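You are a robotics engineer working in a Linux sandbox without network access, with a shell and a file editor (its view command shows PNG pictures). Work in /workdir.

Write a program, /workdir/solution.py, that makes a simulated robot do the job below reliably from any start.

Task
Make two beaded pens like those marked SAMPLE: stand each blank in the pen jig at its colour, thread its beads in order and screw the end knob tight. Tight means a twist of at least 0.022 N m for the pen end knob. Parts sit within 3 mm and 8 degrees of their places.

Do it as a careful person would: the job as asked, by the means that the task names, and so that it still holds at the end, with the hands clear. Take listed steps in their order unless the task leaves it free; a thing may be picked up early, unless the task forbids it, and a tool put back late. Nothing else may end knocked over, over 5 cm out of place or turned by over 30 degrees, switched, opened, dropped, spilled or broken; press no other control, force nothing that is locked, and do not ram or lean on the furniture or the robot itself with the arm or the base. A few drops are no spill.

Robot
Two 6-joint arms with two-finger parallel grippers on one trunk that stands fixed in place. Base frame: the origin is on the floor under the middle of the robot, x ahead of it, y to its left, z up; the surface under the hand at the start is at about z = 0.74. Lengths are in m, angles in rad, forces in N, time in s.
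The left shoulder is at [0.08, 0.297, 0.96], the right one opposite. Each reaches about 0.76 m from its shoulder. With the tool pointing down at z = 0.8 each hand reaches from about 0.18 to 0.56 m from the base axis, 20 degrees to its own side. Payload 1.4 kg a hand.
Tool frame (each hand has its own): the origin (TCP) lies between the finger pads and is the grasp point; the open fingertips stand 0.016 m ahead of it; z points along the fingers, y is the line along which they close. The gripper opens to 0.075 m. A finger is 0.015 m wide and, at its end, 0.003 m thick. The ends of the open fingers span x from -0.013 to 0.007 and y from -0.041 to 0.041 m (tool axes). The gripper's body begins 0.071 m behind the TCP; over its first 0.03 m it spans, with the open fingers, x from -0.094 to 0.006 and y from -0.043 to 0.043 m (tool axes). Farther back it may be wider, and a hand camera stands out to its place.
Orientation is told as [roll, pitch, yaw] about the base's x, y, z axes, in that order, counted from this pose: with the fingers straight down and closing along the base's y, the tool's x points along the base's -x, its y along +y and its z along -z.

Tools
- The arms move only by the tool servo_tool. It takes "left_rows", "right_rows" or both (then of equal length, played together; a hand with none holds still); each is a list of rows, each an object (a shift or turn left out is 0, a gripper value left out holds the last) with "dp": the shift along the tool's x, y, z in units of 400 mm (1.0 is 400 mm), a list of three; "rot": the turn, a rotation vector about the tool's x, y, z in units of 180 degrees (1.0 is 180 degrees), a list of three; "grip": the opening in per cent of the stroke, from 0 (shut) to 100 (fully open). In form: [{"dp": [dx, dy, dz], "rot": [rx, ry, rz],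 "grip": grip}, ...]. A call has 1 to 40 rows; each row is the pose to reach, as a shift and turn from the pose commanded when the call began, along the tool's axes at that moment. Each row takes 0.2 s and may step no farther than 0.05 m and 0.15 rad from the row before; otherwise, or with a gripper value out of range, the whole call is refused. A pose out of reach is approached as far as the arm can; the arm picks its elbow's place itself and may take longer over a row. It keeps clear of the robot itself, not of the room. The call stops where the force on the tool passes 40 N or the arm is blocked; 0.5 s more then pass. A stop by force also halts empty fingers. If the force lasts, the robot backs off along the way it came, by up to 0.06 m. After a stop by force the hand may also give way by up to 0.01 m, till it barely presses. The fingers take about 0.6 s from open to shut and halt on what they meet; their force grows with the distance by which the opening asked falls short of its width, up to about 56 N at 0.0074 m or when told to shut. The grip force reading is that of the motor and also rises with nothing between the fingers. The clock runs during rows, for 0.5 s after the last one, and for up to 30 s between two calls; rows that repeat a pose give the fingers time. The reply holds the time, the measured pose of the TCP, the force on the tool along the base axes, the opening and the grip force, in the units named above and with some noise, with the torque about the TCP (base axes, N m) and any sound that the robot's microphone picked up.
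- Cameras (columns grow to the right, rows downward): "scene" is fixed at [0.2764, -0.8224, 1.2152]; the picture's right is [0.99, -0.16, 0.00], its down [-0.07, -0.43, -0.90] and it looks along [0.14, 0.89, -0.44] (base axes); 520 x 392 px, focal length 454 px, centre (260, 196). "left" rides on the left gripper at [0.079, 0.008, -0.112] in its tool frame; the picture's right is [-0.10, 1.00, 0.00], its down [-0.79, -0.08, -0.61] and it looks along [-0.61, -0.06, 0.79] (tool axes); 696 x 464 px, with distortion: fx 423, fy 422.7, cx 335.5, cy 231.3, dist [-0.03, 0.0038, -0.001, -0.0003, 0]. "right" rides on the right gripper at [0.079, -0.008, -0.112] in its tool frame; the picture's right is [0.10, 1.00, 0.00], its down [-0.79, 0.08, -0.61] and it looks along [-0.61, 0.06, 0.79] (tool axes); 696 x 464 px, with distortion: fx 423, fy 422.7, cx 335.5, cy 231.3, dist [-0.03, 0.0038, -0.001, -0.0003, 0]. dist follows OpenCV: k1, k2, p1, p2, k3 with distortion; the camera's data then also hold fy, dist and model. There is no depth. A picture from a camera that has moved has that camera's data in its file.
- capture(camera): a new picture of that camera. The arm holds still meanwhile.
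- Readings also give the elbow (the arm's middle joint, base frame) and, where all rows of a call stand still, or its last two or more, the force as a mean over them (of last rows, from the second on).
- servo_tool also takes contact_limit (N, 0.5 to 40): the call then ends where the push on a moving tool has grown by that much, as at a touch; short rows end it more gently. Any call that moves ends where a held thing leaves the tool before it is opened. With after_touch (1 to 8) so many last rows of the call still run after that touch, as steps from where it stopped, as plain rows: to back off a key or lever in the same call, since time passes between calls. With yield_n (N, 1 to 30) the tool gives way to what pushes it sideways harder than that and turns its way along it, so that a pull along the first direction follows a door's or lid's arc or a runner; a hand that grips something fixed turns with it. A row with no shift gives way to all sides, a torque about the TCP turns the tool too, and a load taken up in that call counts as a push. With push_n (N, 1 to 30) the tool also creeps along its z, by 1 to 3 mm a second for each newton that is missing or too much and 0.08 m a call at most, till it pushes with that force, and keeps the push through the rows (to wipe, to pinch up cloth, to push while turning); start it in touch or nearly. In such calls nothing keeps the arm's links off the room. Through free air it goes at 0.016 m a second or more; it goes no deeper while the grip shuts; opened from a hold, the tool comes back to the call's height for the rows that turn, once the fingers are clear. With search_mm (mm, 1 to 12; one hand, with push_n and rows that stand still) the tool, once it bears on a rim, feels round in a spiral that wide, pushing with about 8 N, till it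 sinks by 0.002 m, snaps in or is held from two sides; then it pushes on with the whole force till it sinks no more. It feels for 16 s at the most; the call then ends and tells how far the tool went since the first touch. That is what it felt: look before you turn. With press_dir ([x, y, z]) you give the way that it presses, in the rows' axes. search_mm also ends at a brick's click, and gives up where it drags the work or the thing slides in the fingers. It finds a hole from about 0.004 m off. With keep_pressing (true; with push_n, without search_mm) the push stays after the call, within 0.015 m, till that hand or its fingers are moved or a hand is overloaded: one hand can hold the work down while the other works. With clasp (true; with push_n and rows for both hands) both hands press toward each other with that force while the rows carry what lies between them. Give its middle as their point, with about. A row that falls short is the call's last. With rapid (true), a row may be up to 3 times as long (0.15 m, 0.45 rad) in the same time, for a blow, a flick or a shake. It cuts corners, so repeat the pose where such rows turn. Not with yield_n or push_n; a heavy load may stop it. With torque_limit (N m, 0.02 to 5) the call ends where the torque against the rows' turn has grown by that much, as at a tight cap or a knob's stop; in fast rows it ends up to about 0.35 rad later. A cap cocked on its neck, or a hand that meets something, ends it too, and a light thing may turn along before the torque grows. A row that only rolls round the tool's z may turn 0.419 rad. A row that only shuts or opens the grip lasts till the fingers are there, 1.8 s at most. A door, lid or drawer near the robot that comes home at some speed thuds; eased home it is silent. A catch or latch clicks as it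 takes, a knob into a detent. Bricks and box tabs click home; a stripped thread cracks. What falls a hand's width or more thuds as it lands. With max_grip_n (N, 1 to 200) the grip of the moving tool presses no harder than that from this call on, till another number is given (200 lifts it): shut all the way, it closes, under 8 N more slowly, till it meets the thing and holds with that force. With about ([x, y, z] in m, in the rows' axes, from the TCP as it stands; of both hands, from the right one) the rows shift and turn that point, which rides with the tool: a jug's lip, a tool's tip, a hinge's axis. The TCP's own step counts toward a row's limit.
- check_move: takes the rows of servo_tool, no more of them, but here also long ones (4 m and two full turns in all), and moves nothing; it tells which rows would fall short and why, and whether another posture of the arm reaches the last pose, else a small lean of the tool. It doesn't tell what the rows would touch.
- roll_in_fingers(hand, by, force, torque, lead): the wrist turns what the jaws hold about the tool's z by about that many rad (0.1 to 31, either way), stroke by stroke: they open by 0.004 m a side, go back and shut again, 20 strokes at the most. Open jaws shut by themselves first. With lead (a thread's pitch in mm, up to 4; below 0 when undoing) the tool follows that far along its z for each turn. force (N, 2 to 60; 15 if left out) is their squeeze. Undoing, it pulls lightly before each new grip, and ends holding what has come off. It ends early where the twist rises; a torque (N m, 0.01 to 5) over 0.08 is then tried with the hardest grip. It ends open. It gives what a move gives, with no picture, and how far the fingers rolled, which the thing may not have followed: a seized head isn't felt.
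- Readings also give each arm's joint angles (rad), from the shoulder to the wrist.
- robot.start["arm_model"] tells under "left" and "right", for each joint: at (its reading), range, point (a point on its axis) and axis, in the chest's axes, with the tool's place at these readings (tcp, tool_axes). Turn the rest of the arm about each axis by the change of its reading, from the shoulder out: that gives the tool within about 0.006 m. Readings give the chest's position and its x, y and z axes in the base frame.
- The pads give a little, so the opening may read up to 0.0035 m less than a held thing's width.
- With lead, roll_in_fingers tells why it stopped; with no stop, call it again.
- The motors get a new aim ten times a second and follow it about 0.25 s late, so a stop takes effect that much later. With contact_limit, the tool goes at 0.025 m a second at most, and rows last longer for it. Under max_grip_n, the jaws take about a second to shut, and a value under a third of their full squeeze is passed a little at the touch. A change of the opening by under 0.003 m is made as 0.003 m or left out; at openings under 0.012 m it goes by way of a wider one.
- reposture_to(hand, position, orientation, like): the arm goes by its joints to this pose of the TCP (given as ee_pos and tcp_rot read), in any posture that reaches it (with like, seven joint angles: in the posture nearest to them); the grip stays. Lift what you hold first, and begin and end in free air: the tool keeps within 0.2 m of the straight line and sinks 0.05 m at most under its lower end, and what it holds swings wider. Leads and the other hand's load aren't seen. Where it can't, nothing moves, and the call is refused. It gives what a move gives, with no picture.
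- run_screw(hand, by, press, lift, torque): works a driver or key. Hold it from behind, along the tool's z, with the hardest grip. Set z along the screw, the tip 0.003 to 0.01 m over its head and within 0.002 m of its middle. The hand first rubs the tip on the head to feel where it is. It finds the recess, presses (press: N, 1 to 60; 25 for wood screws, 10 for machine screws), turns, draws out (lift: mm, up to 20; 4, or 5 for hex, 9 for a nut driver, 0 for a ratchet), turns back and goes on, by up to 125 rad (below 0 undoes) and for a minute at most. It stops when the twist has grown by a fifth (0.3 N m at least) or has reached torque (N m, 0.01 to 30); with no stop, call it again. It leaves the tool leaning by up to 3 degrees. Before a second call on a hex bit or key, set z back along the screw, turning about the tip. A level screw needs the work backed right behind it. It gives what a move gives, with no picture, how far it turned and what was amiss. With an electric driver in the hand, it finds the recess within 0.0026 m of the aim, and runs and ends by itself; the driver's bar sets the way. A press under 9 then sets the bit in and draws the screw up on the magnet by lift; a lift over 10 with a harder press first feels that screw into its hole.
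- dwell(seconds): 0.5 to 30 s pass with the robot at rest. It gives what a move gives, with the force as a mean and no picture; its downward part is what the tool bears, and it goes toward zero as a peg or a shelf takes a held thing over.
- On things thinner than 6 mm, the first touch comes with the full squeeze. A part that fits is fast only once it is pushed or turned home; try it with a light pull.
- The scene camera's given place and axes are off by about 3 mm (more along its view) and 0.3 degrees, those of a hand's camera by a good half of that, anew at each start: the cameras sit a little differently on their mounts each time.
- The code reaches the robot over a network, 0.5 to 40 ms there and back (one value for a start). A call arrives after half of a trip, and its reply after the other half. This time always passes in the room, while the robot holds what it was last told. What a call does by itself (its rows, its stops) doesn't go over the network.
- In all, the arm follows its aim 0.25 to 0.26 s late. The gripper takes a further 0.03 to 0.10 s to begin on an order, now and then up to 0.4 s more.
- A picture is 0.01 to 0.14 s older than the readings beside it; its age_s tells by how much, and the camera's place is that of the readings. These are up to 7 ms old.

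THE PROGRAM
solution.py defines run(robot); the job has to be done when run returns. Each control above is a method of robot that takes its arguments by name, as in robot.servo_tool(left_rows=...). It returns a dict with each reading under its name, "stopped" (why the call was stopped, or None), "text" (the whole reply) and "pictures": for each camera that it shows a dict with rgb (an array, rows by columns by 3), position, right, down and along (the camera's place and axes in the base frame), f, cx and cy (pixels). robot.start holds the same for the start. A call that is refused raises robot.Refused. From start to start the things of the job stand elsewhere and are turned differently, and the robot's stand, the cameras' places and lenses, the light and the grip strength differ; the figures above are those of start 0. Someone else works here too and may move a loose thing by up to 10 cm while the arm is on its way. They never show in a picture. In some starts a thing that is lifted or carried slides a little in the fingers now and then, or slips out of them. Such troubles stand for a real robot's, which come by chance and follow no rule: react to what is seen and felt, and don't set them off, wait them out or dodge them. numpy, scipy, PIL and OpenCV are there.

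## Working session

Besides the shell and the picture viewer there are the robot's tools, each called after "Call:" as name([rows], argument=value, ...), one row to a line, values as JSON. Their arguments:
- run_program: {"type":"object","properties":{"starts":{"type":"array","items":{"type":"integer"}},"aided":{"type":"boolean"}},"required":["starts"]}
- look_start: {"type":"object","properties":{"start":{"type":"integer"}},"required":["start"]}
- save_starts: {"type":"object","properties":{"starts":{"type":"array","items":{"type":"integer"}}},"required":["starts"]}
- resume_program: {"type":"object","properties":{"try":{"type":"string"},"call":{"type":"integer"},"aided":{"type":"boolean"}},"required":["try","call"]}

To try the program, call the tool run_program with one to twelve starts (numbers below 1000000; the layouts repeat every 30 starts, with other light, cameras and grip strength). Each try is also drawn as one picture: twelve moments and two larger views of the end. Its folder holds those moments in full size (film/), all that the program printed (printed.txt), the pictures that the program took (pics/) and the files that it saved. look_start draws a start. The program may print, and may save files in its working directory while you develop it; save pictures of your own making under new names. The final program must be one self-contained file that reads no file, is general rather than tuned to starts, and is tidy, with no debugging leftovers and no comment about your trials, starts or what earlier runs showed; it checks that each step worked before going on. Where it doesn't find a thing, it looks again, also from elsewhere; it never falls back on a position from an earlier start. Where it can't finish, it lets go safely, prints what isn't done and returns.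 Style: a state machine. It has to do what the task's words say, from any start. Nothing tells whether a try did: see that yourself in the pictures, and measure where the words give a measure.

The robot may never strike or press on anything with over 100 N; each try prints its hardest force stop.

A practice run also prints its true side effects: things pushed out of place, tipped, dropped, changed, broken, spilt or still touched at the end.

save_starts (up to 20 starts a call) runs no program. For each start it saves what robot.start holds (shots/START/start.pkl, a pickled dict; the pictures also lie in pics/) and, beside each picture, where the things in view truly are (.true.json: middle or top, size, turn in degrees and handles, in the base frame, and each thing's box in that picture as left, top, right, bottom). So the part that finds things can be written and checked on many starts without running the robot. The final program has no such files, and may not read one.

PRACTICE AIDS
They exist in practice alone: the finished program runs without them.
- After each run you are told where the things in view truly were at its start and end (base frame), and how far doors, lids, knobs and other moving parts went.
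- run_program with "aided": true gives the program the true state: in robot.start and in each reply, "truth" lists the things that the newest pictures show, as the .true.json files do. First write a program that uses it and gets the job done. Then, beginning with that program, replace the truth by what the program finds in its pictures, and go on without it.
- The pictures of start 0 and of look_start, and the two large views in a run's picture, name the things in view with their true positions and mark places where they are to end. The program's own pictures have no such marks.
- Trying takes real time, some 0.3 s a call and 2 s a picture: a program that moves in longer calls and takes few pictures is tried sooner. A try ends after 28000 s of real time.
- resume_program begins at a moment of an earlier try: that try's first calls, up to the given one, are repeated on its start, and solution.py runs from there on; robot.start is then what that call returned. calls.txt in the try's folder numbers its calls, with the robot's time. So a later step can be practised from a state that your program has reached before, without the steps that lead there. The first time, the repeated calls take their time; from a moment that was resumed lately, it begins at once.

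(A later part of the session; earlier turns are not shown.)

```bash
cd /workdir; cat src/80_job*
```

```text
# ---------------------------------------------------------------- the job

PATIENCE = 5            # setbacks of one step before its pen is given up
HOVER = 0.0035
SQUEEZE = 18.0
TWIST = 0.045           # N m at which a stroke on the knob ends; tight is 0.022
THREAD_PITCH = 0.5 * MM


class State(enum.Enum):
    SURVEY = 'survey'
    CHOOSE = 'choose'
    INSPECT = 'inspect'
    PICK = 'pick'
    SET_DOWN = 'set_down'
    STAND = 'stand'
    THREAD = 'thread'
    START_KNOB = 'start_knob'
    TIGHTEN = 'tighten'
    RECOVER = 'recover'
    FINISH = 'finish'
    DONE = 'done'


class Job:
    """The state machine. Each state is a method that returns the next state or raises a Setback."""

    def __init__(self, robot):
        self.rig = Rig(robot)
        self.scene = Scene()
        self.planner = Planner(self.rig, self.scene)
        self.state = State.SURVEY
        self.recipes = {}       # what each sample bears, from the collar up
        self.tight = set()
        self.setbacks = collections.Counter()
        self.step = None        # the pen in work, and how many parts it has; -1 before its blank stands
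        self.part = None        # the loose part that is to be picked
        self.hand = None
        self.held = None        # the part in that hand: its pose in tool axes, the end that goes first at -z
        self.facing = None      # the tool's axes for bringing it to the jig
        self.exits = {}         # the shift that takes a hand out of a narrow place
        self.tours = 0
        self.errands = []       # parts that have to be moved away from the jig while it is empty, each with its step
        self.retried = False    # the held part has had its second go at the jig

    def advance(self):
        try:
            self.state = getattr(self, self.state.value)()
        except (Setback, self.rig.robot.Refused) as trouble:
            print(f'{self.state.value}: {trouble}')
            self.setbacks[self.step] += 1
            hopeless = self.setbacks[self.step] > PATIENCE + 2 or self.setbacks[None] >= PATIENCE
            self.state = State.DONE if self.state is State.FINISH else State.FINISH if hopeless else State.RECOVER

    # ------------------------------------------------------------ states

    def survey(self):
        """Look the table over with both hands; the first time, also calibrate and read the samples."""
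        rig, scene = self.rig, self.scene
        views = self.tour()
        if not self.recipes:
            calibrate(rig.hands, views)
            scene.find_fixtures(views)
        scene.find_loose(views)
        if not self.recipes:
            self.recipes = {name: scene.read_sample(name, self.look_at(origin + 0.075 * UP, (10, 22), (0.2, 0.25, 0.3)) + views)
                            + [KNOB] for name, origin in scene.samples.items()}
        steps = {kind: (name, recipe.index(kind)) for name, recipe in self.recipes.items() for kind in recipe}
        self.errands = [(part, steps[part.kind]) for part in scene.parts
                        if not scene.pens and part.kind in steps and self.setbacks[steps[part.kind]] < 2
                        and self.planner.hemmed_in(part, steps[part.kind][0], self.recipes)]
        return State.CHOOSE

    def choose(self):
        """After the errands both blanks come first, then all beads, then the knobs."""
        self.part = None
        if self.errands:
            self.part, self.step = self.errands.pop()
            return State.INSPECT
        steps = [(name, self.scene.progress(name)) for name in BLANKS if name not in self.tight]
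        steps = [step for step in steps if self.setbacks[step] < PATIENCE]
        if not steps:
            return State.FINISH

        def urgency(step):
            left = len(self.recipes[step[0]]) - step[1]
            return step[1] >= 0, left <= 1, self.setbacks[step], left

        self.step = min(steps, key=urgency)
        return State.TIGHTEN if self.step[1] == len(self.recipes[self.step[0]]) else State.INSPECT

    def inspect(self):
        """Look closely at the likeliest part till one proves to be of the wanted kind."""
        scene, kind = self.scene, self.wanted
        group = next((group for group in LOOKALIKES if kind in group), (kind,))
        guesses = [part for part in scene.parts if part.kind is kind or part.kind in group and not part.checked]
        if not guesses:
            raise Setback(f'no {kind.name} is in view')
        guess = max(guesses, key=lambda part: (part.kind is kind, part is self.part, part.quality))
        focus, views = guess.pose.p + 0.02 * UP * (kind.blank and guess.upright), []
        for count in (2, 4):
            views = self.look_at(focus, (40, 28, 55, 70, 82), (0.17, 0.2, 0.24, 0.3), count, views)
            fits = [scene.locate_blank(guess, views)] if kind.blank else [scene.locate(k, guess.pose.p, views) for k in group]
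            found = sorted(filter(None, fits), key=lambda part: -part.claim - 0.1 * (part.kind is guess.kind))
            if found and found[0].upright and all(rival.claim < found[0].claim - 0.2 for rival in found[1:]):
                break
        scene.parts.remove(guess)
        if not found:
            if guess.quality > 1.0:
                raise Setback(f'the {guess.kind.name} is no longer where it was')
            return State.INSPECT
        self.part = found[0]
        self.part.checked = True
        scene.parts.append(self.part)
        return State.PICK if self.part.kind is kind else State.INSPECT

    def pick(self):
        rig, scene, part = self.rig, self.scene, self.part
        grasp = self.planner.grasp(part, self.name)
        if grasp is None:
            raise Setback(f'the fingers cannot get at the {part.kind.name}')
        hand = self.hand = grasp.hand
        self.park(rig.other(hand))
        hold = Pose(np.zeros(3), part.pose.R).inverse() @ grasp.pose
        standing = part.kind.blank and part.upright
        entry = 0.025 * UP - 0.05 * ahead(grasp.pose.R) if standing else 0.05 * UP
        self.go(hand, (part.pose @ hold).shifted(entry), grasp.gap)
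        views = [rig.look(hand.name)]
        solids = scene.tall_solids(part)
        self.exits[hand] = entry
        rig.settle(hand, (follow_loose(part, views, solids) @ hold).shifted(0.022 * UP), 0.0015, 0.008, 1)
        views.append(rig.look(hand.name))
        part.pose = follow_loose(part, views, solids)
        for _ in range(3):
            rig.settle(hand, part.pose @ hold, 0.0008, 0.012, 4)
            views.append(rig.look(hand.name))
            aimed, part.pose = part.pose, follow_loose(part, views, solids)
            if norm(part.pose.p - aimed.p) < 0.002:
                break
        rig.grip(hand, 0, max_grip_n=SQUEEZE)
        if abs(hand.gap + MM - grasp.width) > 0.003:
            rig.grip(hand, grasp.gap)
            raise Setback(f'the fingers did not close on the {part.kind.name} as expected')
        scene.parts.remove(part)
        seat = squared_up(part.kind, hand.pose.inverse() @ part.pose)
        self.take(Part(part.kind, Pose(seat.p, seat.R @ rot_x(math.pi * (grasp.end > 0)))))
        self.exits[hand] = lift_of(part) * UP
        self.withdraw(hand)
        self.retried = False
        self.check_hold([rig.look(hand.name)])
        return self.onward()

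    def set_down(self):
        """Rest the held part on the table, to be grasped anew."""
        rig, hand = self.rig, self.hand
        pose, placed = self.planner.set_down(hand, self.held, self.name)
        self.park(rig.other(hand))
        self.go(hand, pose.shifted(0.04 * UP))
        rig.settle(hand, pose.shifted(0.007 * UP), 0.002, tries=2)
        self.exits[hand] = 0.05 * UP
        rig.glide(hand, hand.aim.shifted(-0.009 * UP), step=0.002)
        self.let_go()
        self.scene.parts.append(placed)
        self.setbacks[self.step] += 0.5
        return State.CHOOSE

    def stand(self):
        """Stand the held blank in the jig."""
        rig, scene, hand, name = self.rig, self.scene, self.hand, self.name
        hole = scene.holes[name]
        depth = JIG_TOP - STANDING - BLANK_FOOT
        posts = self.bring(hole, depth, hole + 0.035 * UP, (25, 38))
        for height in (0.01, 0.007, 0.007):
            rig.settle(hand, self.hover(hole, height), 0.001, tries=4)
            for view in self.watch(posts)[1:]:
                hole = find_marks([RINGS[name]], scene.holes[name], [view], [self.outline], across(view, hole)).pose.p
            if norm((self.foot - hole)[:2]) < 0.002 and angle_between(hand.pose.R @ self.held.axis, UP) < 2.5 * DEG:
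                break
        self.exits[hand] = 0.07 * UP
        rig.glide(hand, hand.aim.shifted((hole[2] - self.foot[2] - depth - 0.003) * UP), step=0.004, contact_limit=8)
        if hole[2] - self.foot[2] < depth - 0.015:
            raise Setback(f'the {name} blank did not go into the jig')
        scene.pens[name] = []
        self.exits[hand] = -BACK_OFF * ahead(self.facing) + 0.01 * UP
        self.let_go()
        return self.check_pen()

    def thread(self):
        """Put the held bead on the rod, take it well down and let it slide the rest of the way."""
        hand, beads = self.hand, self.scene.pens[self.name]
        tip = self.put_on(0.0075, 0.004)
        self.exits[hand] = 0.05 * UP
        self.rig.glide(hand, hand.aim.shifted((tip[2] - self.foot[2] - self.descent) * UP), step=0.004)
        beads.append(self.held.kind)
        self.exits[hand] = -BACK_OFF * ahead(self.facing) + 0.01 * UP
        self.let_go()
        return self.check_pen()

    def start_knob(self):
        """Set the held knob on the rod and turn it till the thread bites, which a light pull proves."""
        rig, scene, hand, name = self.rig, self.scene, self.hand, self.name
        self.put_on(0.0055, 0.0)
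        self.park(rig.other(hand))
        centre = (hand.pose @ self.held.pose).p
        yaws = headings_from(hand, hand.aim, centre, Space(scene.tall_solids(name)), self.planner.resting(hand))
        rig.send({hand: [hand.joints_for(hand.aim.turned(rot_z(yaw), centre), 0) for yaw in yaws]})
        seated, top = hand.aim, scene.pens[name][-1]
        below = hand.pose.local(find_marks([top], centre - (0.012 + top.height / 2) * UP, [rig.look(hand.name)], [self.outline]).pose.p)
        low = hand.pose.p[2]
        for _ in range(8):
            if hand.pose.p[2] < low + 0.006:
                rig.glide(hand, hand.aim.shifted(0.004 * UP), step=0.002)
        view = rig.look(hand.name)
        rise = hand.pose.p[2] - low
        left = find_marks([top], hand.pose.apply(below) - rise / 2 * UP, [view], [self.outline], np.diag([0.3, 0.3, 1.0])).pose.p
        if hand.pose.apply(below)[2] - left[2] > rise / 2:
            self.setbacks[self.step] += 1
            self.withdraw(hand)
            if self.setbacks[self.step] < PATIENCE:
                return State.START_KNOB
            raise Setback('the knob does not take the thread')
        rig.glide(hand, seated, step=0.002)
        scene.pens[name].append(KNOB)
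        self.exits[hand] = 0.035 * UP
        self.let_go()
        return State.CHOOSE

    def tighten(self):
        """One hand holds the barrel while the other turns the knob, stroke by stroke, till the twist ends two strokes."""
        rig, scene, name = self.rig, self.scene, self.name
        hand, pitch, first, last, hold = self.planner.screwing(name)
        self.park(hand)
        self.hold_barrel(rig.other(hand), hold)
        top = scene.pens[name][-2]
        marks = [lowered(top, 0.011 + top.height / 2), KNOB]
        centre = scene.on_axis(name, scene.stack_top(name, -1) + 0.011)

        def arc(start, end, rise):
            yaws = np.linspace(start, end, math.ceil(abs(end - start) / YAW_STEP) + 1)
            return [hand.joints_for(holding(centre + rise * UP, attitude(yaw, pitch)), 0) for yaw in yaws]

        def allowed(end):
            """The end of the stroke, drawn in to where the robot still lets the arms come."""
            paths = [arc(middle, end, rise) for rise in (0, 0.03)]
            count = min(rig.playable(hand, path) for path in paths)
            return end if count == len(paths[0]) else middle + (end - middle) * max(count - 2, 0) / (len(paths[0]) - 1)

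        middle = (first + last) / 2
        self.go(hand, holding(centre + 0.03 * UP, attitude(middle, pitch)), 0.028)
        self.exits[hand] = 0.035 * UP
        first, last = allowed(first), allowed(last)
        if first - last < 0.4:
            raise Setback(f'no room to turn the knob of the {name} pen')
        views = []
        for start, end in ((middle, last), (last, first)):
            rig.send({hand: arc(start, end, 0.03) + arc(end, end, 0.02)})
            views.append(rig.look(hand.name))
        fit = find_marks(marks, centre, views)
        if fit.quality < 0.5:
            raise Setback(f'the knob of the {name} pen is not seen')
        centre, yaw, turned, stops = fit.pose.p, first, 0.0, 0
        while stops < 2:
            if turned > 24 * math.pi or rig.other(hand).gap < BLANKS[name].radius:
                raise Setback(f'the knob of the {name} pen does not get tight')
            rig.send({hand: arc(yaw, first, 0.005) + arc(first, first, 0.003) + arc(first, first, 0.001)})
            rig.grip(hand, 0, max_grip_n=SQUEEZE)
            if abs(hand.gap + 0.5 * MM - 2 * KNOB.radius) > 0.002:
                rig.grip(hand, 0.028)
                raise Setback(f'the fingers did not close on the knob of the {name} pen')
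            stopped = rig.send({hand: arc(first, last, 0.001)[1:]}, torque_limit=TWIST)
            yaw = first + wrap(heading(ahead(hand.aim.R)) - first)
            rig.grip(hand, 0.028)
            turned += max(first - yaw, 0.5)
            stops = stops + 1 if stopped and 'torque' in stopped and first - yaw < 0.7 * (first - last) else 0
        self.withdraw(hand)
        self.park(hand)
        rig.grip(rig.other(hand), 0.04)
        self.tight.add(name)
        return State.CHOOSE

    def recover(self):
        """Get the hands free, see what the pen in work still bears, and look the table over again."""
        rig = self.rig
        if self.held and self.hand.gap < 0.002:
            self.take(None)
        for hand in rig.hands:
            if not (self.held and hand is self.hand) and hand.gap < 0.022:
                rig.grip(hand, 0.034)
        for hand in rig.hands:
            self.withdraw(hand)
        if self.held:
            spent, self.retried = self.retried, self.setbacks[self.step] > 2 or not self.held.kind.blank
            return State.SET_DOWN if spent else self.onward()
        if self.step and self.name in self.scene.pens:
            self.take_stock()
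        return State.SURVEY

    def finish(self):
        for hand in self.rig.hands:
            self.withdraw(hand)
        if self.held:
            self.set_down()
        for hand in self.rig.hands:
            self.park(hand)
        return State.DONE

    def report(self):
        for name in BLANKS:
            if name not in self.scene.pens:
                print(f'Not done: the {name} blank does not stand in the jig.')
            elif name not in self.tight:
                missing = ', '.join(kind.name for kind in self.recipes[name][len(self.scene.pens[name]):])
                print(f'Not done: the {name} pen ' + (f'lacks {missing}.' if missing else 'is not screwed tight.'))
            else:
                print(f'The {name} pen is done.')

    # ------------------------------------------------------------ moving

    @property
    def name(self):
        return self.step[0]

    @property
    def wanted(self):
        name, count = self.step
        return BLANKS[name] if count < 0 else self.recipes[name][count]

    def onward(self):
        """The state that comes next for the held part."""
        kind = self.held.kind
        self.facing = self.planner.facing(self.hand, self.held, self.name)
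        if self.facing is None or not (kind.blank or self.name in self.scene.pens):
            return State.SET_DOWN
        return State.STAND if kind.blank else State.START_KNOB if kind is KNOB else State.THREAD

    def withdraw(self, hand):
        if hand in self.exits:
            shift = self.exits.pop(hand)
            poses = (hand.aim.shifted(share * shift) for share in np.linspace(0, 1, 8)[1:])
            poses = list(itertools.takewhile(lambda pose: hand.joints_for(pose, 0.01) is not None, poses))
            stopped = poses and self.rig.glide(hand, *poses)
            if stopped:
                raise Setback(f'the {hand.name} hand was stopped: {stopped}')

    def travel(self, hand, q, gap=None):
        self.withdraw(hand)
        if norm(q - hand.told) > 0.002:
            self.rig.travel(hand, q, self.scene.space(), gap)

    def go(self, hand, pose, gap=None):
        self.travel(hand, hand.reach(pose), gap)

    def park(self, hand):
        self.travel(hand, hand.rest)
        if hand.adrift:
            self.rig.anchor(hand)

    def take(self, part):
        """Note what the working hand holds."""
        self.held = part
        if part is None:
            self.hand.load = np.zeros((0, 4))
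        elif part.kind.blank:
            self.hand.load = np.array([(*part.pose.apply(z * UP), 0.006) for z in np.arange(BLANK_FOOT + 0.005, BLANK_TIP, 0.009)])
        else:
            self.hand.load = np.array([(*part.pose.p, norm(part.kind.points).max())])

    def let_go(self):
        self.rig.grip(self.hand, self.hand.gap + 0.015)
        self.take(None)
        self.withdraw(self.hand)

    def hold_barrel(self, hand, hold):
        """Grip the pen's barrel, feeling for the depth at which the fingers reach it but miss the beads."""
        rig, blank = self.rig, BLANKS[self.name]
        origin, forward = self.scene.on_axis(self.name, STANDING), ahead(hold.R)
        entry = 0.01 * UP - BACK_OFF * forward
        self.go(hand, hold.shifted(entry), 0.036)
        seen = find_marks([stub(blank)], origin, [rig.look(hand.name)], free=hold.R * [0, 1, 0]).pose.p
        hold = hold.shifted(seen - origin)
        self.exits[hand] = entry
        rig.glide(hand, hold.shifted(0.008 * UP), step=0.006)
        for _ in range(4):
            rig.settle(hand, hold, 0.001, 0.008, 3)
            rig.grip(hand, 0, max_grip_n=22)
            surplus = hand.gap + MM - 2 * blank.radius
            if abs(surplus) < 0.0012:
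                return
            rig.grip(hand, 0.036)
            hold = hold.shifted(-math.copysign(0.003, surplus) * forward)
        raise Setback(f'the fingers did not close on the {self.name} barrel')

    # ------------------------------------------------------------ looking

    def tour(self):
        """Pictures from both hands along the survey poses, turned a little differently each round."""
        rig = self.rig
        if self.tours:
            for hand in rig.hands:
                self.park(hand)
        turn = (0, 6, -6)[self.tours % 3]
        self.tours += 1

        def stop(hand, index):
            x, y, z, yaw, pitch, roll = SURVEY[(index + 7 * (hand is rig.right)) % len(SURVEY)]
            return hand.solve(Pose(np.array([x, y * hand.side, z]),
                                   attitude(*np.radians([(yaw + turn) * hand.side, pitch, roll * hand.side]))))

        views = []
        rig.move_together({rig.left: stop(rig.left, 0)}, {rig.left: FULL_GAP})
        for index in range(len(SURVEY)):
            if rig.move_together({hand: stop(hand, index) for hand in rig.hands}, dict.fromkeys(rig.hands, FULL_GAP)):
                raise Setback('a hand was stopped while looking round')
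            views += [rig.look(hand.name) for hand in rig.hands]
        return views

    def look_at(self, point, slopes, ranges, count=2, views=()):
        """Pictures of a point from different sides, at these slopes (degrees) and ranges; the first of each is best."""
        rig = self.rig
        views = list(views)

        def merit(sight, reach):
            apart = min([angle_between(sight, point - view.camera.p) for view in views] + [1.2])
            return apart - 4 * reach - 0.8 * abs(math.asin(-sight[2]) - slopes[0] * DEG) if apart > 0.25 else None

        for hand in sorted(rig.hands, key=lambda hand: -hand.side * point[1]):
            self.park(rig.other(hand))
            self.withdraw(hand)
            while len(views) < count:
                posts = rig.viewpoints(hand, point, self.scene.space(), merit, ranges, np.radians(slopes))
                if not self.take_post(hand, posts):
                    break
                views.append(rig.look(hand.name))
            if len(views) == count:
                break
        if not views:
            raise Setback('there is no place to look from')
        return views

    def take_post(self, hand, posts):
        """Bring a hand to the next of these viewpoints to which there is a way."""
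        for q in itertools.islice(posts, 6):
            if self.rig.route(hand, q, self.scene.space(), FULL_GAP):
                self.travel(hand, q, FULL_GAP)
                return True
        return False

    def check_hold(self, views):
        if self.hand.gap < 0.002 or follow_held(self.held, self.hand, views).quality < 0.6 * self.held.kind.least:
            raise Setback(f'the {self.held.kind.name} is not held as it should be')

    def check_pen(self):
        """See with both hands that the last part is where it belongs."""
        views = [self.rig.look(hand.name) for hand in self.rig.hands]
        if not self.scene.shows_part(self.name, self.step[1], views):
            self.take_stock()
            if self.scene.progress(self.name) <= self.step[1]:
                raise Setback(f'the {self.wanted.name} is not on its place')
        return State.CHOOSE

    def take_stock(self):
        """Look closely at the pen in work and strike out what it does not bear."""
        scene, name = self.scene, self.name
        views = self.look_at(scene.on_axis(name, scene.stack_top(name) - 0.01), (12, 25), (0.19, 0.23, 0.28), 3)
        while name in scene.pens and scene.shows_part(name, len(scene.pens[name]) - 1, views) is False:
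            if scene.pens[name]:
                scene.pens[name].pop()
            else:
                del scene.pens[name]

    # ------------------------------------------------------------ lining up

    @property
    def lead(self):
        """The end of the held part that goes first, in tool axes."""
        kind = self.held.kind
        return self.held.pose.apply((BLANK_FOOT if kind.blank else -kind.height / 2) * UP)

    @property
    def foot(self):
        return self.hand.pose.apply(self.lead)

    @property
    def descent(self):
        """How far the hand takes a part down the rod."""
        return min(0.025, TIP - self.scene.stack_top(self.name) - 0.002)

    @property
    def outline(self):
        return (self.hand.pose @ self.held.pose).apply(self.held.kind.points)

    def hover(self, spot, height):
        """The tool pose at which the held part stands upright this high over a spot."""
        R = swing(self.facing @ self.held.axis, UP) @ self.facing
        return Pose(spot + height * UP - R @ self.lead, R)

    def bring(self, spot, depth, focus, slopes):
        """Carry the held part over a spot and set the other hand to watch it go down by depth. Returns further posts."""
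        rig, hand = self.rig, self.hand
        self.go(hand, self.hover(spot, 0.028))
        self.exits[hand] = 0.03 * UP
        tool = self.hover(spot, 0)
        outline = (tool @ self.held.pose).apply(self.held.kind.points)
        rods = [hole - spot for name, hole in self.scene.holes.items() if name != self.name]

        def merit(sight, reach):
            finger = tool.apply(finger_corners(hand.gap, -np.sign(sight @ tool.R[:, 1]), 0, 2))
            sideways = np.cross(unit(level(sight)), UP)
            return (2.5 * min(share_in_view(outline, finger, sight), 0.6) + 2 * min(abs(sideways @ ahead(tool.R)), 0.75)
                    + 25 * min(0.025, *(abs(sideways @ rod) for rod in rods)) - 5 * reach)

        work = [tool.shifted(rise * UP - back * ahead(tool.R))
                for rise, back in ((0, 0), (0.028, 0), (-depth, 0), (0.01 - depth, BACK_OFF))]
        posts = rig.viewpoints(rig.other(hand), focus, self.scene.space(), merit, (0.2, 0.24, 0.28, 0.34), np.radians(slopes), work)
        self.take_post(rig.other(hand), posts)
        return posts

    def watch(self, posts):
        """The working hand's picture and, if it shows the fingertips, the watching hand's; both correct the held part's pose."""
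        rig, hand = self.rig, self.hand
        views = [rig.look(hand.name)]
        for _ in range(3):
            side = rig.look(rig.other(hand).name)
            if side.inside(side.project(hand.pose.p), 20) and register(side, hand, self.outline):
                views.append(side)
                break
            if not self.take_post(rig.other(hand), itertools.islice(posts, 12, None, 4)):
                break
        self.check_hold(views)
        return views

    def put_on(self, dip, least):
        """Line the held part up with the rod and lower it by dip under the tip, of which it must sink least. Returns the tip."""
        rig, scene, hand, name = self.rig, self.scene, self.hand, self.name
        tip = scene.on_axis(name, TIP)
        marks = rod_marks(scene.pens[name], TIP - scene.stack_top(name))
        posts = self.bring(tip, self.descent, tip, (-8, 3, 14, 26))
        for nudge in (0, 0, 1.2, -1.2, 2.4, -2.4):
            aside = nudge * MM * ahead(self.facing)
            rig.settle(hand, self.hover(tip, 0.013), 0.002, 0.008, 2)
            views = self.watch(posts)
            fit = find_marks(marks, tip, views, [self.outline])
            if fit.quality < 1.0:
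                fit = max(fit, find_marks(marks, tip, views, [self.outline], reach=0.014), key=lambda fit: fit.quality)
            tip = fit.pose.p
            for _ in range(3):
                rig.settle(hand, self.hover(tip + aside, HOVER), 0.0005)
                tip = find_marks(marks, tip, self.watch(posts), [self.outline], np.diag([1, 1, 0.5]), 0.003).pose.p
                if norm((self.foot - tip - aside)[:2]) < 0.0009:
                    break
            if rig.glide(hand, hand.aim.shifted((tip[2] - self.foot[2] - dip) * UP), step=0.002):
                raise Setback(f'the {hand.name} hand was stopped at the rod')
            rod = find_marks(marks, tip, self.watch(posts), [self.outline], SIDEWAYS, 0.005).pose.p
            if tip[2] - self.foot[2] > least and norm((self.foot - rod)[:2]) < 0.0022:
                return tip
            rig.glide(hand, self.hover(tip, 0.022), step=0.005)
        raise Setback(f'the {self.held.kind.name} does not go on the rod')


def run(robot):
    job = Job(robot)
    while job.state is not State.DONE:
        job.advance()
    job.report()
```

```bash
cd /workdir; cat src/70_plan* src/75_look*
```

```text
# ---------------------------------------------------------------- planning

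PITCHES = np.arange(20, 101, 5) * DEG       # at which the fingers can bring a part to the jig
BLANK_HOLDS = (0.023, 0.062, 0.09)          # on the barrel, and on the rod if that is out of reach
YAW_STEP = 7 * DEG
BACK_OFF = 0.04


def holding(point, R):
    return Pose(point - R @ GRIP, R)


def ahead(R):
    """The level direction in which a tool with these axes faces."""
    return unit(np.cross(R[:, 1], UP))


def headings(hand, pitch, points, space, gap, theirs):
    """The headings from which a hand can bring its grip to these points and back off from the last, each with its merit."""
    radial = heading(points[0] - hand.base)
    found = {}
    for turn in np.arange(-15, 16) * YAW_STEP:
        R = attitude(radial + turn, pitch)
        joints = [hand.joints_for(holding(point, R), 0.1) for point in points]
        if all(q is not None for q in joints):
            spheres = hand.spheres(joints[-1], gap)
            room = min(space.clearance(np.vstack([spheres, spheres - np.r_[BACK_OFF * ahead(R), 0]])),
                       separation(spheres, theirs) - 0.006)
            if room > 0.005:
                found[radial + turn] = (25 * min(room, 0.02) + 2 * min(0.4, *map(hand.freedom, joints))
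                                        - 2 * hand.strain(joints[-1]) - 0.3 * abs(turn))
    return found


def headings_from(hand, pose, centre, space, theirs):
    """The steps of a clockwise turn of the tool about an upright axis, as far as it is free, to a third of a turn."""
    turns = []
    for turn in -np.arange(1, 18) * YAW_STEP:
        q = hand.joints_for(pose.turned(rot_z(turn), centre), 0.07)
        if q is None or min(space.clearance(hand.spheres(q, 0.03)), separation(hand.spheres(q, 0.03), theirs)) < 0.003:
            break
        turns.append(turn)
    if not turns:
        raise Setback(f'the {hand.name} hand has no room to turn')
    return turns


def longest_stroke(yaws):
    """The first and the last heading of the longest clockwise run, of at most a third of a turn."""
    runs = [(first, last) for i, last in enumerate(yaws) for steps, first in enumerate(yaws[i:i + 18])
            if first - last < (steps + 0.5) * YAW_STEP]
    return max(runs, key=lambda run: run[0] - run[1] - 0.01 * abs(sum(run) / 2 - np.mean(yaws)), default=(0, 0))


@dataclass
class Grasp:
    hand: Hand
    pose: Pose                  # of the tool, measured from the part's origin along the base axes
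    width: float
    end: int                    # the end of the part that goes first
    delivery: np.ndarray        # the tool's axes at the jig; None where the part has to be set down first
    gap: float = FULL_GAP
    slack: float = 0.0          # the room around the open fingers


class Planner:
    """Chooses hands and poses that reach and keep clear of everything."""

    def __init__(self, rig, scene):
        self.rig, self.scene = rig, scene

    def resting(self, hand):
        other = self.rig.other(hand)
        return other.spheres(other.rest, FULL_GAP)

    def delivery(self, hand, pitch, name, kind, hold):
        """The merit of the best way to bring a part to its pen at this pitch, and the tool's axes; None if there is none."""
        low = STANDING + hold if kind.blank else TIP + kind.height / 2 - (0.004 if kind is KNOB else 0.02)
        points = [self.scene.on_axis(name, low + rise) for rise in (0.075 if kind.blank else 0.045, 0)]
        space = self.scene.space(name) if kind.blank else Space(self.scene.tall_solids(name))
        found = headings(hand, pitch, points, space, 0.036, self.resting(hand))
        if not found:
            return None
        if kind is not KNOB:
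            yaw = max(found, key=found.get)
            return found[yaw], attitude(yaw, pitch)
        first, last = longest_stroke(list(found))
        return (min(first - last, 1.6) + 0.3 * found[first], attitude(first, pitch)) if first - last > 0.9 else None

    def facing(self, hand, held, name):
        """The tool's axes for bringing a part, as it is held, to its pen; None if it has to be grasped anew."""
        x, y, z = held.axis
        pitch = math.atan2(-x, -z)
        if abs(y) > 0.25 or not PITCHES[0] - 0.1 < pitch < PITCHES[-1] + 0.1:
            return None
        best = self.delivery(hand, pitch, name, held.kind, held.pose.local(GRIP)[2])

    @staticmethod
    def closing_axes(part):
        """The directions across the bore along which the fingers can close on a part."""
        if part.kind.square:
            axes = [sign * part.pose.R[:, i] for i in (0, 1) for sign in (-1, 1)]
        else:
            flat = unit(np.cross(part.axis, UP + [1e-3, 0, 0]))
            axes = [rot_exp(turn * part.axis) @ flat for turn in np.arange(0, 360, 10) * DEG]
        return [axis for axis in axes if abs(axis[2]) < 0.45]

    def direct_options(self, part, name):
        """Grasps with which the part can go straight to its pen, each with its merit."""
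        deliveries = {}
        for y, end, pitch in itertools.product(self.closing_axes(part), part.kind.bores or (-1,), PITCHES):
            up = -end * part.axis
            R = np.array([np.cross(y, up), y, up]).T @ attitude(0, pitch)
            for hand, hold in itertools.product(self.rig.hands, BLANK_HOLDS if part.kind.blank else (0,)):
                option = self.option(hand, part, R, hold, end)
                if option:
                    key = hand, pitch, name, part.kind, hold
                    if key not in deliveries:
                        deliveries[key] = self.delivery(*key)
                    if deliveries[key]:
                        yield option[0] + deliveries[key][0], dataclasses.replace(option[1], delivery=deliveries[key][1])

    def any_options(self, part):
        """All grasps that may lift the part, each with its merit."""
        axes = self.closing_axes(part)
        if part.kind.points is BALL:
            axes = [rot_z(turn)[:, 1] for turn in np.arange(0, 360, 15) * DEG]
        elif abs(part.axis[2]) < 0.6 and not part.kind.blank:
            axes += [part.axis, -part.axis]
        for y, pitch, hand in itertools.product(axes, np.arange(-30, 61, 5) * DEG, self.rig.hands):
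            forward = unit(np.cross(y, UP))
            option = self.option(hand, part, np.array([forward, y, np.cross(forward, y)]).T @ attitude(0, pitch), 0, -1)
            if option:
                yield option

    def option(self, hand, part, R, hold, end):
        """A grasp and its merit, if it is within reach."""
        pose = holding(hold * part.axis, R)
        q = hand.solve(pose.shifted(part.pose.p)) if R[2, 2] < -0.15 else None
        if q is None or hand.freedom(q) < 0.08:
            return None
        if part.kind.blank and pose.local(BLANK_TIP * part.axis)[2] < -0.05:
            return None
        on_rod = hold > BLANK_COLLAR
        width = 0.003 if on_rod else np.ptp(part.kind.points @ part.pose.R.T @ R[:, 1])
        pitch = math.atan2(R[:, 2] @ ahead(R), -R[2, 2])
        merit = (2 * min(hand.freedom(q), 0.35) - 2 * hand.strain(q) - 2 * abs(R[2, 1]) - 15 * hold
                 - 0.5 * abs(pitch - (1.0 if part.kind.blank and part.upright else 0.45))
                 - 0.15 * abs(wrap(heading(ahead(R)) - heading(part.pose.p - hand.base))))
        return merit, Grasp(hand, pose, width, end, None)

    def fit_in(self, grasp, part, space, slack, stretch):
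        """The grasp, raised or drawn back till the open fingers have slack all round; None if they would lose their hold first."""
        hand, R = grasp.hand, grasp.pose.R
        corners = part.kind.points @ part.pose.R.T
        reach = corners @ R[:, 1]
        most = 2 * MM if part.kind.blank and part.upright else corners[reach > reach.max() - 0.5 * MM, 2].max() + stretch
        gap = grasp.width + 2 * slack + (0.016 if part.kind.blank else 0.004)
        floor = self.scene.supports(part.pose.p)
        lowest = part.pose.p[2] + corners[:, 2].min()
        origin = part.pose.p + UP * (0 if part.kind.blank else floor[np.argmin(abs(floor - lowest))] - lowest)
        joints = [hand.joints_for(grasp.pose.shifted(origin + rise * UP), 0.06) for rise in (0, lift_of(part))]
        if any(q is None for q in joints):
            return None
        spheres = hand.spheres(joints[0], gap)
        spheres[:, 3] += 4 * MM * (spheres[:, 3] > 0.0095)
        if separation(spheres, self.resting(hand)) < 0.02:
            return None
        spheres = spheres[(space.distances(spheres).min(1) < 0.008) | (spheres[:, 2] - spheres[:, 3] < TABLE + 0.002)]
        shaken = np.vstack([spheres + np.r_[slack * rot_z(turn) @ ahead(R), 0] for turn in np.arange(4) * 90 * DEG])
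        for back in (0, 2 * MM, 4 * MM) if grasp.delivery is None else (0,):
            for rise in np.arange(4 * MM if part.kind.square else MM, most + 1e-6, 0.8 * MM):
                shift = rise * UP - back * ahead(R)
                if ((most - stretch) * UP - shift) @ R[:, 2] > stretch:
                    break
                if not len(shaken) or space.clearance(shaken + np.r_[shift, 0]) > 0.4 * MM:
                    return dataclasses.replace(grasp, pose=grasp.pose.shifted(shift), gap=gap, slack=slack)
        return None

    def in_sight(self, grasp, part):
        eye = (grasp.pose @ grasp.hand.mount).p + 0.02 * UP
        beam = np.c_[part.pose.p + np.linspace(0.2, 0.9, 15)[:, None] * eye, np.full(15, 0.004)]
        return Space(self.scene.tall_solids(part)).clearance(beam, False) > 0

    def grasp(self, part, name, direct_only=False):
        """The best grasp of a part; a roomy one that needs a second grasp is preferred to a very tight direct one."""
        space = self.scene.space(part)
        ranked = {}
        for direct, slack, stretch in ((1, 5, 3), (1, 3, 3), (0, 4, 3), (1, 1.5, 4.5), (0, 1.5, 4.5), (1, 0.3, 6), (0, 0.3, 6)):
            if not direct and (direct_only or part.kind.blank and part.upright):
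                continue
            if direct not in ranked:
                options = self.direct_options(part, name) if direct else self.any_options(part)
                ranked[direct] = [grasp for _, grasp in
                                  sorted(options, key=lambda option: -option[0] - 0.8 * self.in_sight(option[1], part))]
            for grasp in ranked[direct]:
                grasp = self.fit_in(grasp, part, space, slack * MM, stretch * MM)
                if grasp:
                    return grasp
        return None

    def hemmed_in(self, part, name, recipes):
        """Whether the finished pens would leave the fingers too little room for a part, and less than there is now."""
        if min(norm(level(part.pose.p - hole)) for hole in self.scene.holes.values()) > 0.2:
            return False
        finished = copy.copy(self.scene)
        finished.pens = {name: recipe[:-1] for name, recipe in recipes.items()}
        later = Planner(self.rig, finished).grasp(part, name)
        if later and later.slack > 2 * MM:
            return False
        now = self.grasp(part, name)
        return bool(now) and (not later or later.slack < now.slack)

    def set_down(self, hand, held, name):
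        """A tool pose that rests the held part on a free spot, if possible so that it can go to its pen from there."""
        space = self.scene.space()
        spots = np.array([(x, y, TABLE + 0.002, 0) for x in np.arange(0.27, 0.46, 0.015) for y in np.arange(-0.2, 0.21, 0.02)])
        worth = np.minimum(space.distances(spots).min(1), 0.06) - 0.15 * norm(spots[:, :2] - [0.35, 0])
        tool = hand.pose
        part = tool @ held.pose
        ups = [UP] + [sign * part.R[:, i] for sign in (-1, 1) for i in ((0, 1, 2) if held.kind.square else (2,))]
        if held.kind.blank:
            ups = [unit(np.cross(part.R[:, 2], np.cross(part.R[:, 2], tool.R[:, 2])))]
        options = []
        for up in ups:
            for spot, turn in itertools.product(spots[np.argsort(-worth)[:30:6], :2], np.arange(0, 360, 20) * DEG):
                R = rot_z(turn) @ swing(up, UP) @ part.R
                placed = Part(held.kind, Pose(np.r_[spot, TABLE - (held.kind.points @ R[2]).min()], R))
                pose = placed.pose @ held.pose.inverse()
                joints = [hand.joints_for(pose.shifted(rise * UP), 0.1) for rise in (0.004, 0.06)]
                if all(q is not None for q in joints):
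                    spheres = hand.spheres(joints[0], 0.04, loaded=True)
                    room = min(space.clearance(spheres, False), separation(spheres, self.resting(hand)) - 0.02)
                    drop = max(0.0, -Space().clearance(hand.spheres(joints[0], 0.04)))
                    if room > 0.006 and drop < 0.012:
                        merit = (placed.upright - 2 * held.kind.unsteadiness(R[None])[0] + 20 * min(room, 0.03)
                                 + min(hand.freedom(joints[0]), 0.4) - 400 * drop)
                        options.append((merit, pose.shifted(drop * UP), placed))
        if not options:
            raise Setback(f'no free spot for the {held.kind.name}')
        options.sort(key=lambda option: -option[0])
        good = (option for option in options[:36:3] if self.grasp(option[2], name, direct_only=True))
        return next(good, options[0])[1:]

    def screwing(self, name):
        """The hand that turns the knob, its pitch and stroke, and the pose in which the other holds the barrel."""
        space = Space(self.scene.tall_solids(name))
        knob = [self.scene.on_axis(name, TIP + rise) for rise in (0.035, 0.002)]
        barrel = self.scene.on_axis(name, JIG_TOP + 0.0145)
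        options = []
        for worker, pitch in itertools.product(self.rig.hands, np.array([62, 66, 70]) * DEG):
            holder = self.rig.other(worker)
            holds = headings(holder, pitch, [barrel], self.scene.space(name), 0.036, self.resting(holder))
            for yaw in sorted(holds, key=holds.get)[::-1][:8:2]:
                hold = holding(barrel - 0.0035 * ahead(attitude(yaw, pitch)), attitude(yaw, pitch))
                q = holder.joints_for(hold)
                if q is None:
                    continue
                for slope in np.array([25, 35, 45, 60]) * DEG:
                    yaws = headings(worker, slope, knob, space, 0.03, holder.spheres(q, 0.034))
                    first, last = longest_stroke([own for own in yaws if (own - yaw) * holder.side > 25 * DEG])
                    merit = first - last + 0.5 * holds[yaw] + 5 * pitch - 0.4 * abs(slope - 0.6)
                    options.append((merit, worker, slope, first, last, hold))
        options = [option for option in options if option[3] - option[4] > 0.5]
        if not options:
            raise Setback(f'no room to screw the {name} pen tight')
        return max(options, key=lambda option: option[0])[1:]


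def lift_of(part):
    """How far a part is raised to get it clear of its place."""
    return 0.075 if part.kind.blank else 0.05

# ---------------------------------------------------------------- close looks

NO_TURN = np.eye(3)
SIDEWAYS = np.diag([1.0, 1.0, 0.0])


def across(view, point):
    """The two directions in which a picture shows a point move, as columns."""
    return swing(UP, point - view.camera.p) @ SIDEWAYS


def far_finger(view, tool):
    return 1 if tool.local(view.camera.p)[1] < 0 else -1


def register(view, hand, outline):
    """Shift a watching camera till the model of a hand's fingertips covers them. False if they do not show."""
    tool, gap = view.tools[hand.name]
    hidden = view.cover(2, but=[(hand.name, -1), (hand.name, 1)])
    patches = [Patch(view, tool, Kind('fingertip', BLACK, finger_corners(gap, sign, 0, 2), bores=(), cut=(-1,)),
                     hidden | view.mask([outline] * (sign == far_finger(view, tool)), 4), 0.014) for sign in (-1, 1)]
    fit = track(patches, tool, 0.01, trust=0.06, free=across(view, tool.p))
    view.shift(tool.p - fit.pose.p)
    return fit.score > 0.25


def follow_held(part, hand, views):
    """Fit a part that a hand holds; its pose is given, and corrected, in the tool's axes.

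    The hand's own picture comes first and fixes the line on which the part lies. A watching camera tells
    its place on that line, and is shifted by what is left over, so that it measures from the part itself."""
    tool, kind, own = hand.pose, part.kind, views[0]
    pose = tool @ part.pose
    front, side = (dataclasses.replace(kind, colour=colour) if kind.colour is WHITE else kind for colour in (ANY_COLOUR, Contrast))

    def refit(patch, pose, reach, trust):
        """Fit what one picture shows: a shift across its sight line and, of a blank, the lean about that line."""
        spin = heading(patch.frame.R[:, 2] @ pose.R) * kind.blank
        return track([patch], Pose(pose.p, pose.R @ rot_z(spin)), reach, (0.05 * kind.blank, 0, 0), trust, patch.frame.R @ SIDEWAYS)

    patches = [Patch(own, pose, front, own.cover(1), 0.011)]
    fit = refit(patches[0], pose, 0.005, 0.15)
    pose = fit.pose
    for view in views[1:]:
        hidden = view.cover(1, but=[(hand.name, far_finger(view, tool))])
        flat, ray = across(view, pose.p), unit(pose.p - own.camera.p)
        seen = refit(Patch(view, pose, side, hidden, 0.011), pose, 0.006, 0.08).pose
        pose = pose.turned(swing(pose.R[:, 2], seen.R[:, 2]), tool.apply(GRIP))
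        offset, slant = flat @ flat.T @ (seen.p - pose.p), flat @ flat.T @ ray
        slide = offset @ slant / (slant @ slant + 0.1)
        slide *= 0.6 * (norm(offset - slide * slant) < 0.0012)
        pose = pose.shifted(slide * ray)
        view.shift(slide * slant - offset)
        patches.append(Patch(view, pose, side, hidden, 0.011))
        pose = track(patches, pose, 0.001, trust=0.5).pose
    part.pose = tool.inverse() @ pose
    return fit


def squared_up(kind, pose):
    """A part's pose in tool axes once the pads have shut on it and turned it flat against them."""
    if kind.points is BALL:
        return pose.shifted([0, -pose.p[1], 0])
    closing = pose.R[1]
    kept = np.eye(3)[abs(closing).argmax()] if kind.square or abs(closing[2]) > 0.7 else np.array([1, 1, 0])
    grip = pose.local(GRIP)[2] * UP * kind.blank
    pose = pose.turned(swing(pose.R @ (closing * kept), [0, 1, 0]), pose.apply(grip))
    return pose.shifted([0, -pose.apply(grip)[1], 0])


def share_in_view(outline, finger, sight):
    """How much of a held part shows beside the finger in front of it, seen along a sight line."""
    part, cover = (cv2.convexHull(np.float32(points @ swing(UP, sight)[:, :2] / MM)) for points in (outline, finger))
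    return 1 - cv2.intersectConvexConvex(part, cover)[0] / cv2.contourArea(part)


def follow_loose(part, views, solids):
    """Fit a resting part again from the pictures of the hand that comes for it; the nearest has the last word."""
    standing = part.kind.blank and part.upright
    kind = stub(part.kind) if standing else part.kind
    patches = patches_of(kind, part.pose.p, views, solids, margin=0.014)
    if not patches:
        raise Setback(f'the {kind.name} is hidden')
    tilt = 0 if part.upright else 0.08
    fit = track(patches, part.pose, 0.008, (tilt, tilt, 0.08 * kind.square), 0.12)
    near = track(patches[:1], fit.pose, 0.006, trust=0.15, free=patches[0].frame.R @ SIDEWAYS)
    if max(fit.quality, near.quality) < kind.least:
        raise Setback(f'the {kind.name} is no longer where it was')
    return near.pose


def lowered(kind, drop):
    """A kind of part about an origin that lies so far above its middle."""
    return dataclasses.replace(kind, points=kind.points - drop * UP, bores=())


def rod_marks(beads, free):
    """What shows of a pen near the rod's tip, as kinds with their origin at that tip."""
    marks = [Kind('rod', BRASS, lathe((1.5, -length / MM), (1.5, 0)), bores=(), cut=(-1,)) for length in (min(free, 0.03), 0.005)]
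    return marks + [lowered(kind, free + kind.height / 2) for kind in beads[-1:] if free < 0.012]


def find_tip(marks, tip, views, in_front, reach, rise):
    """The rod's tip, within reach beside and rise above or below a point, and how well the last view shows the rod there."""
    beyond = Kind('rod', BRASS, lathe((1.5, 1.5), (1.5, 6)), bores=(), cut=(-1, 1))
    patches = [[Patch(view, Pose(tip, NO_TURN), kind, view.cover(1) | view.mask([in_front], 2), reach + 0.006)
                for kind in [beyond] + marks] for view in views]

    def doubt(positions, rotations):
        goes_on = np.mean([np.maximum(own[0].match(positions, rotations)[0], 0) for own in patches], 0)
        return 0.4 * goes_on + 0.0006 / reach * np.log1p((norm(positions - tip) / (3 * MM)) ** 2 / 2)

    guesses = [pose for high in np.arange(-rise, rise + MM, 2 * MM) for pose in scatter(tip + high * UP, reach, MM)]
    pose = fit_pose([patch for own in patches for patch in own[1:]], guesses, np.diag([MM, MM, min(rise, MM)]), doubt=doubt).pose
    score, seen = np.mean([patch.match(pose.p[None], pose.R[None]) for patch in patches[-1][1:]], 0)
    return pose.p, score[0] / max(seen[0], 0.35)


def find_marks(marks, point, views, in_front=(), free=np.eye(3), reach=0.007):
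    """Fit upright shapes that share one origin near a point; in_front are the corners of what may hide them."""
    prior = Pose(point, NO_TURN)
    patches = []
    for view in views:
        hidden = view.cover(1) | view.mask(in_front, 2)
        patches += [Patch(view, prior, kind, hidden, max(reach, 0.007) + 0.004) for kind in marks]
    return track(patches, prior, reach, trust=0.0006 / reach, free=free)
```

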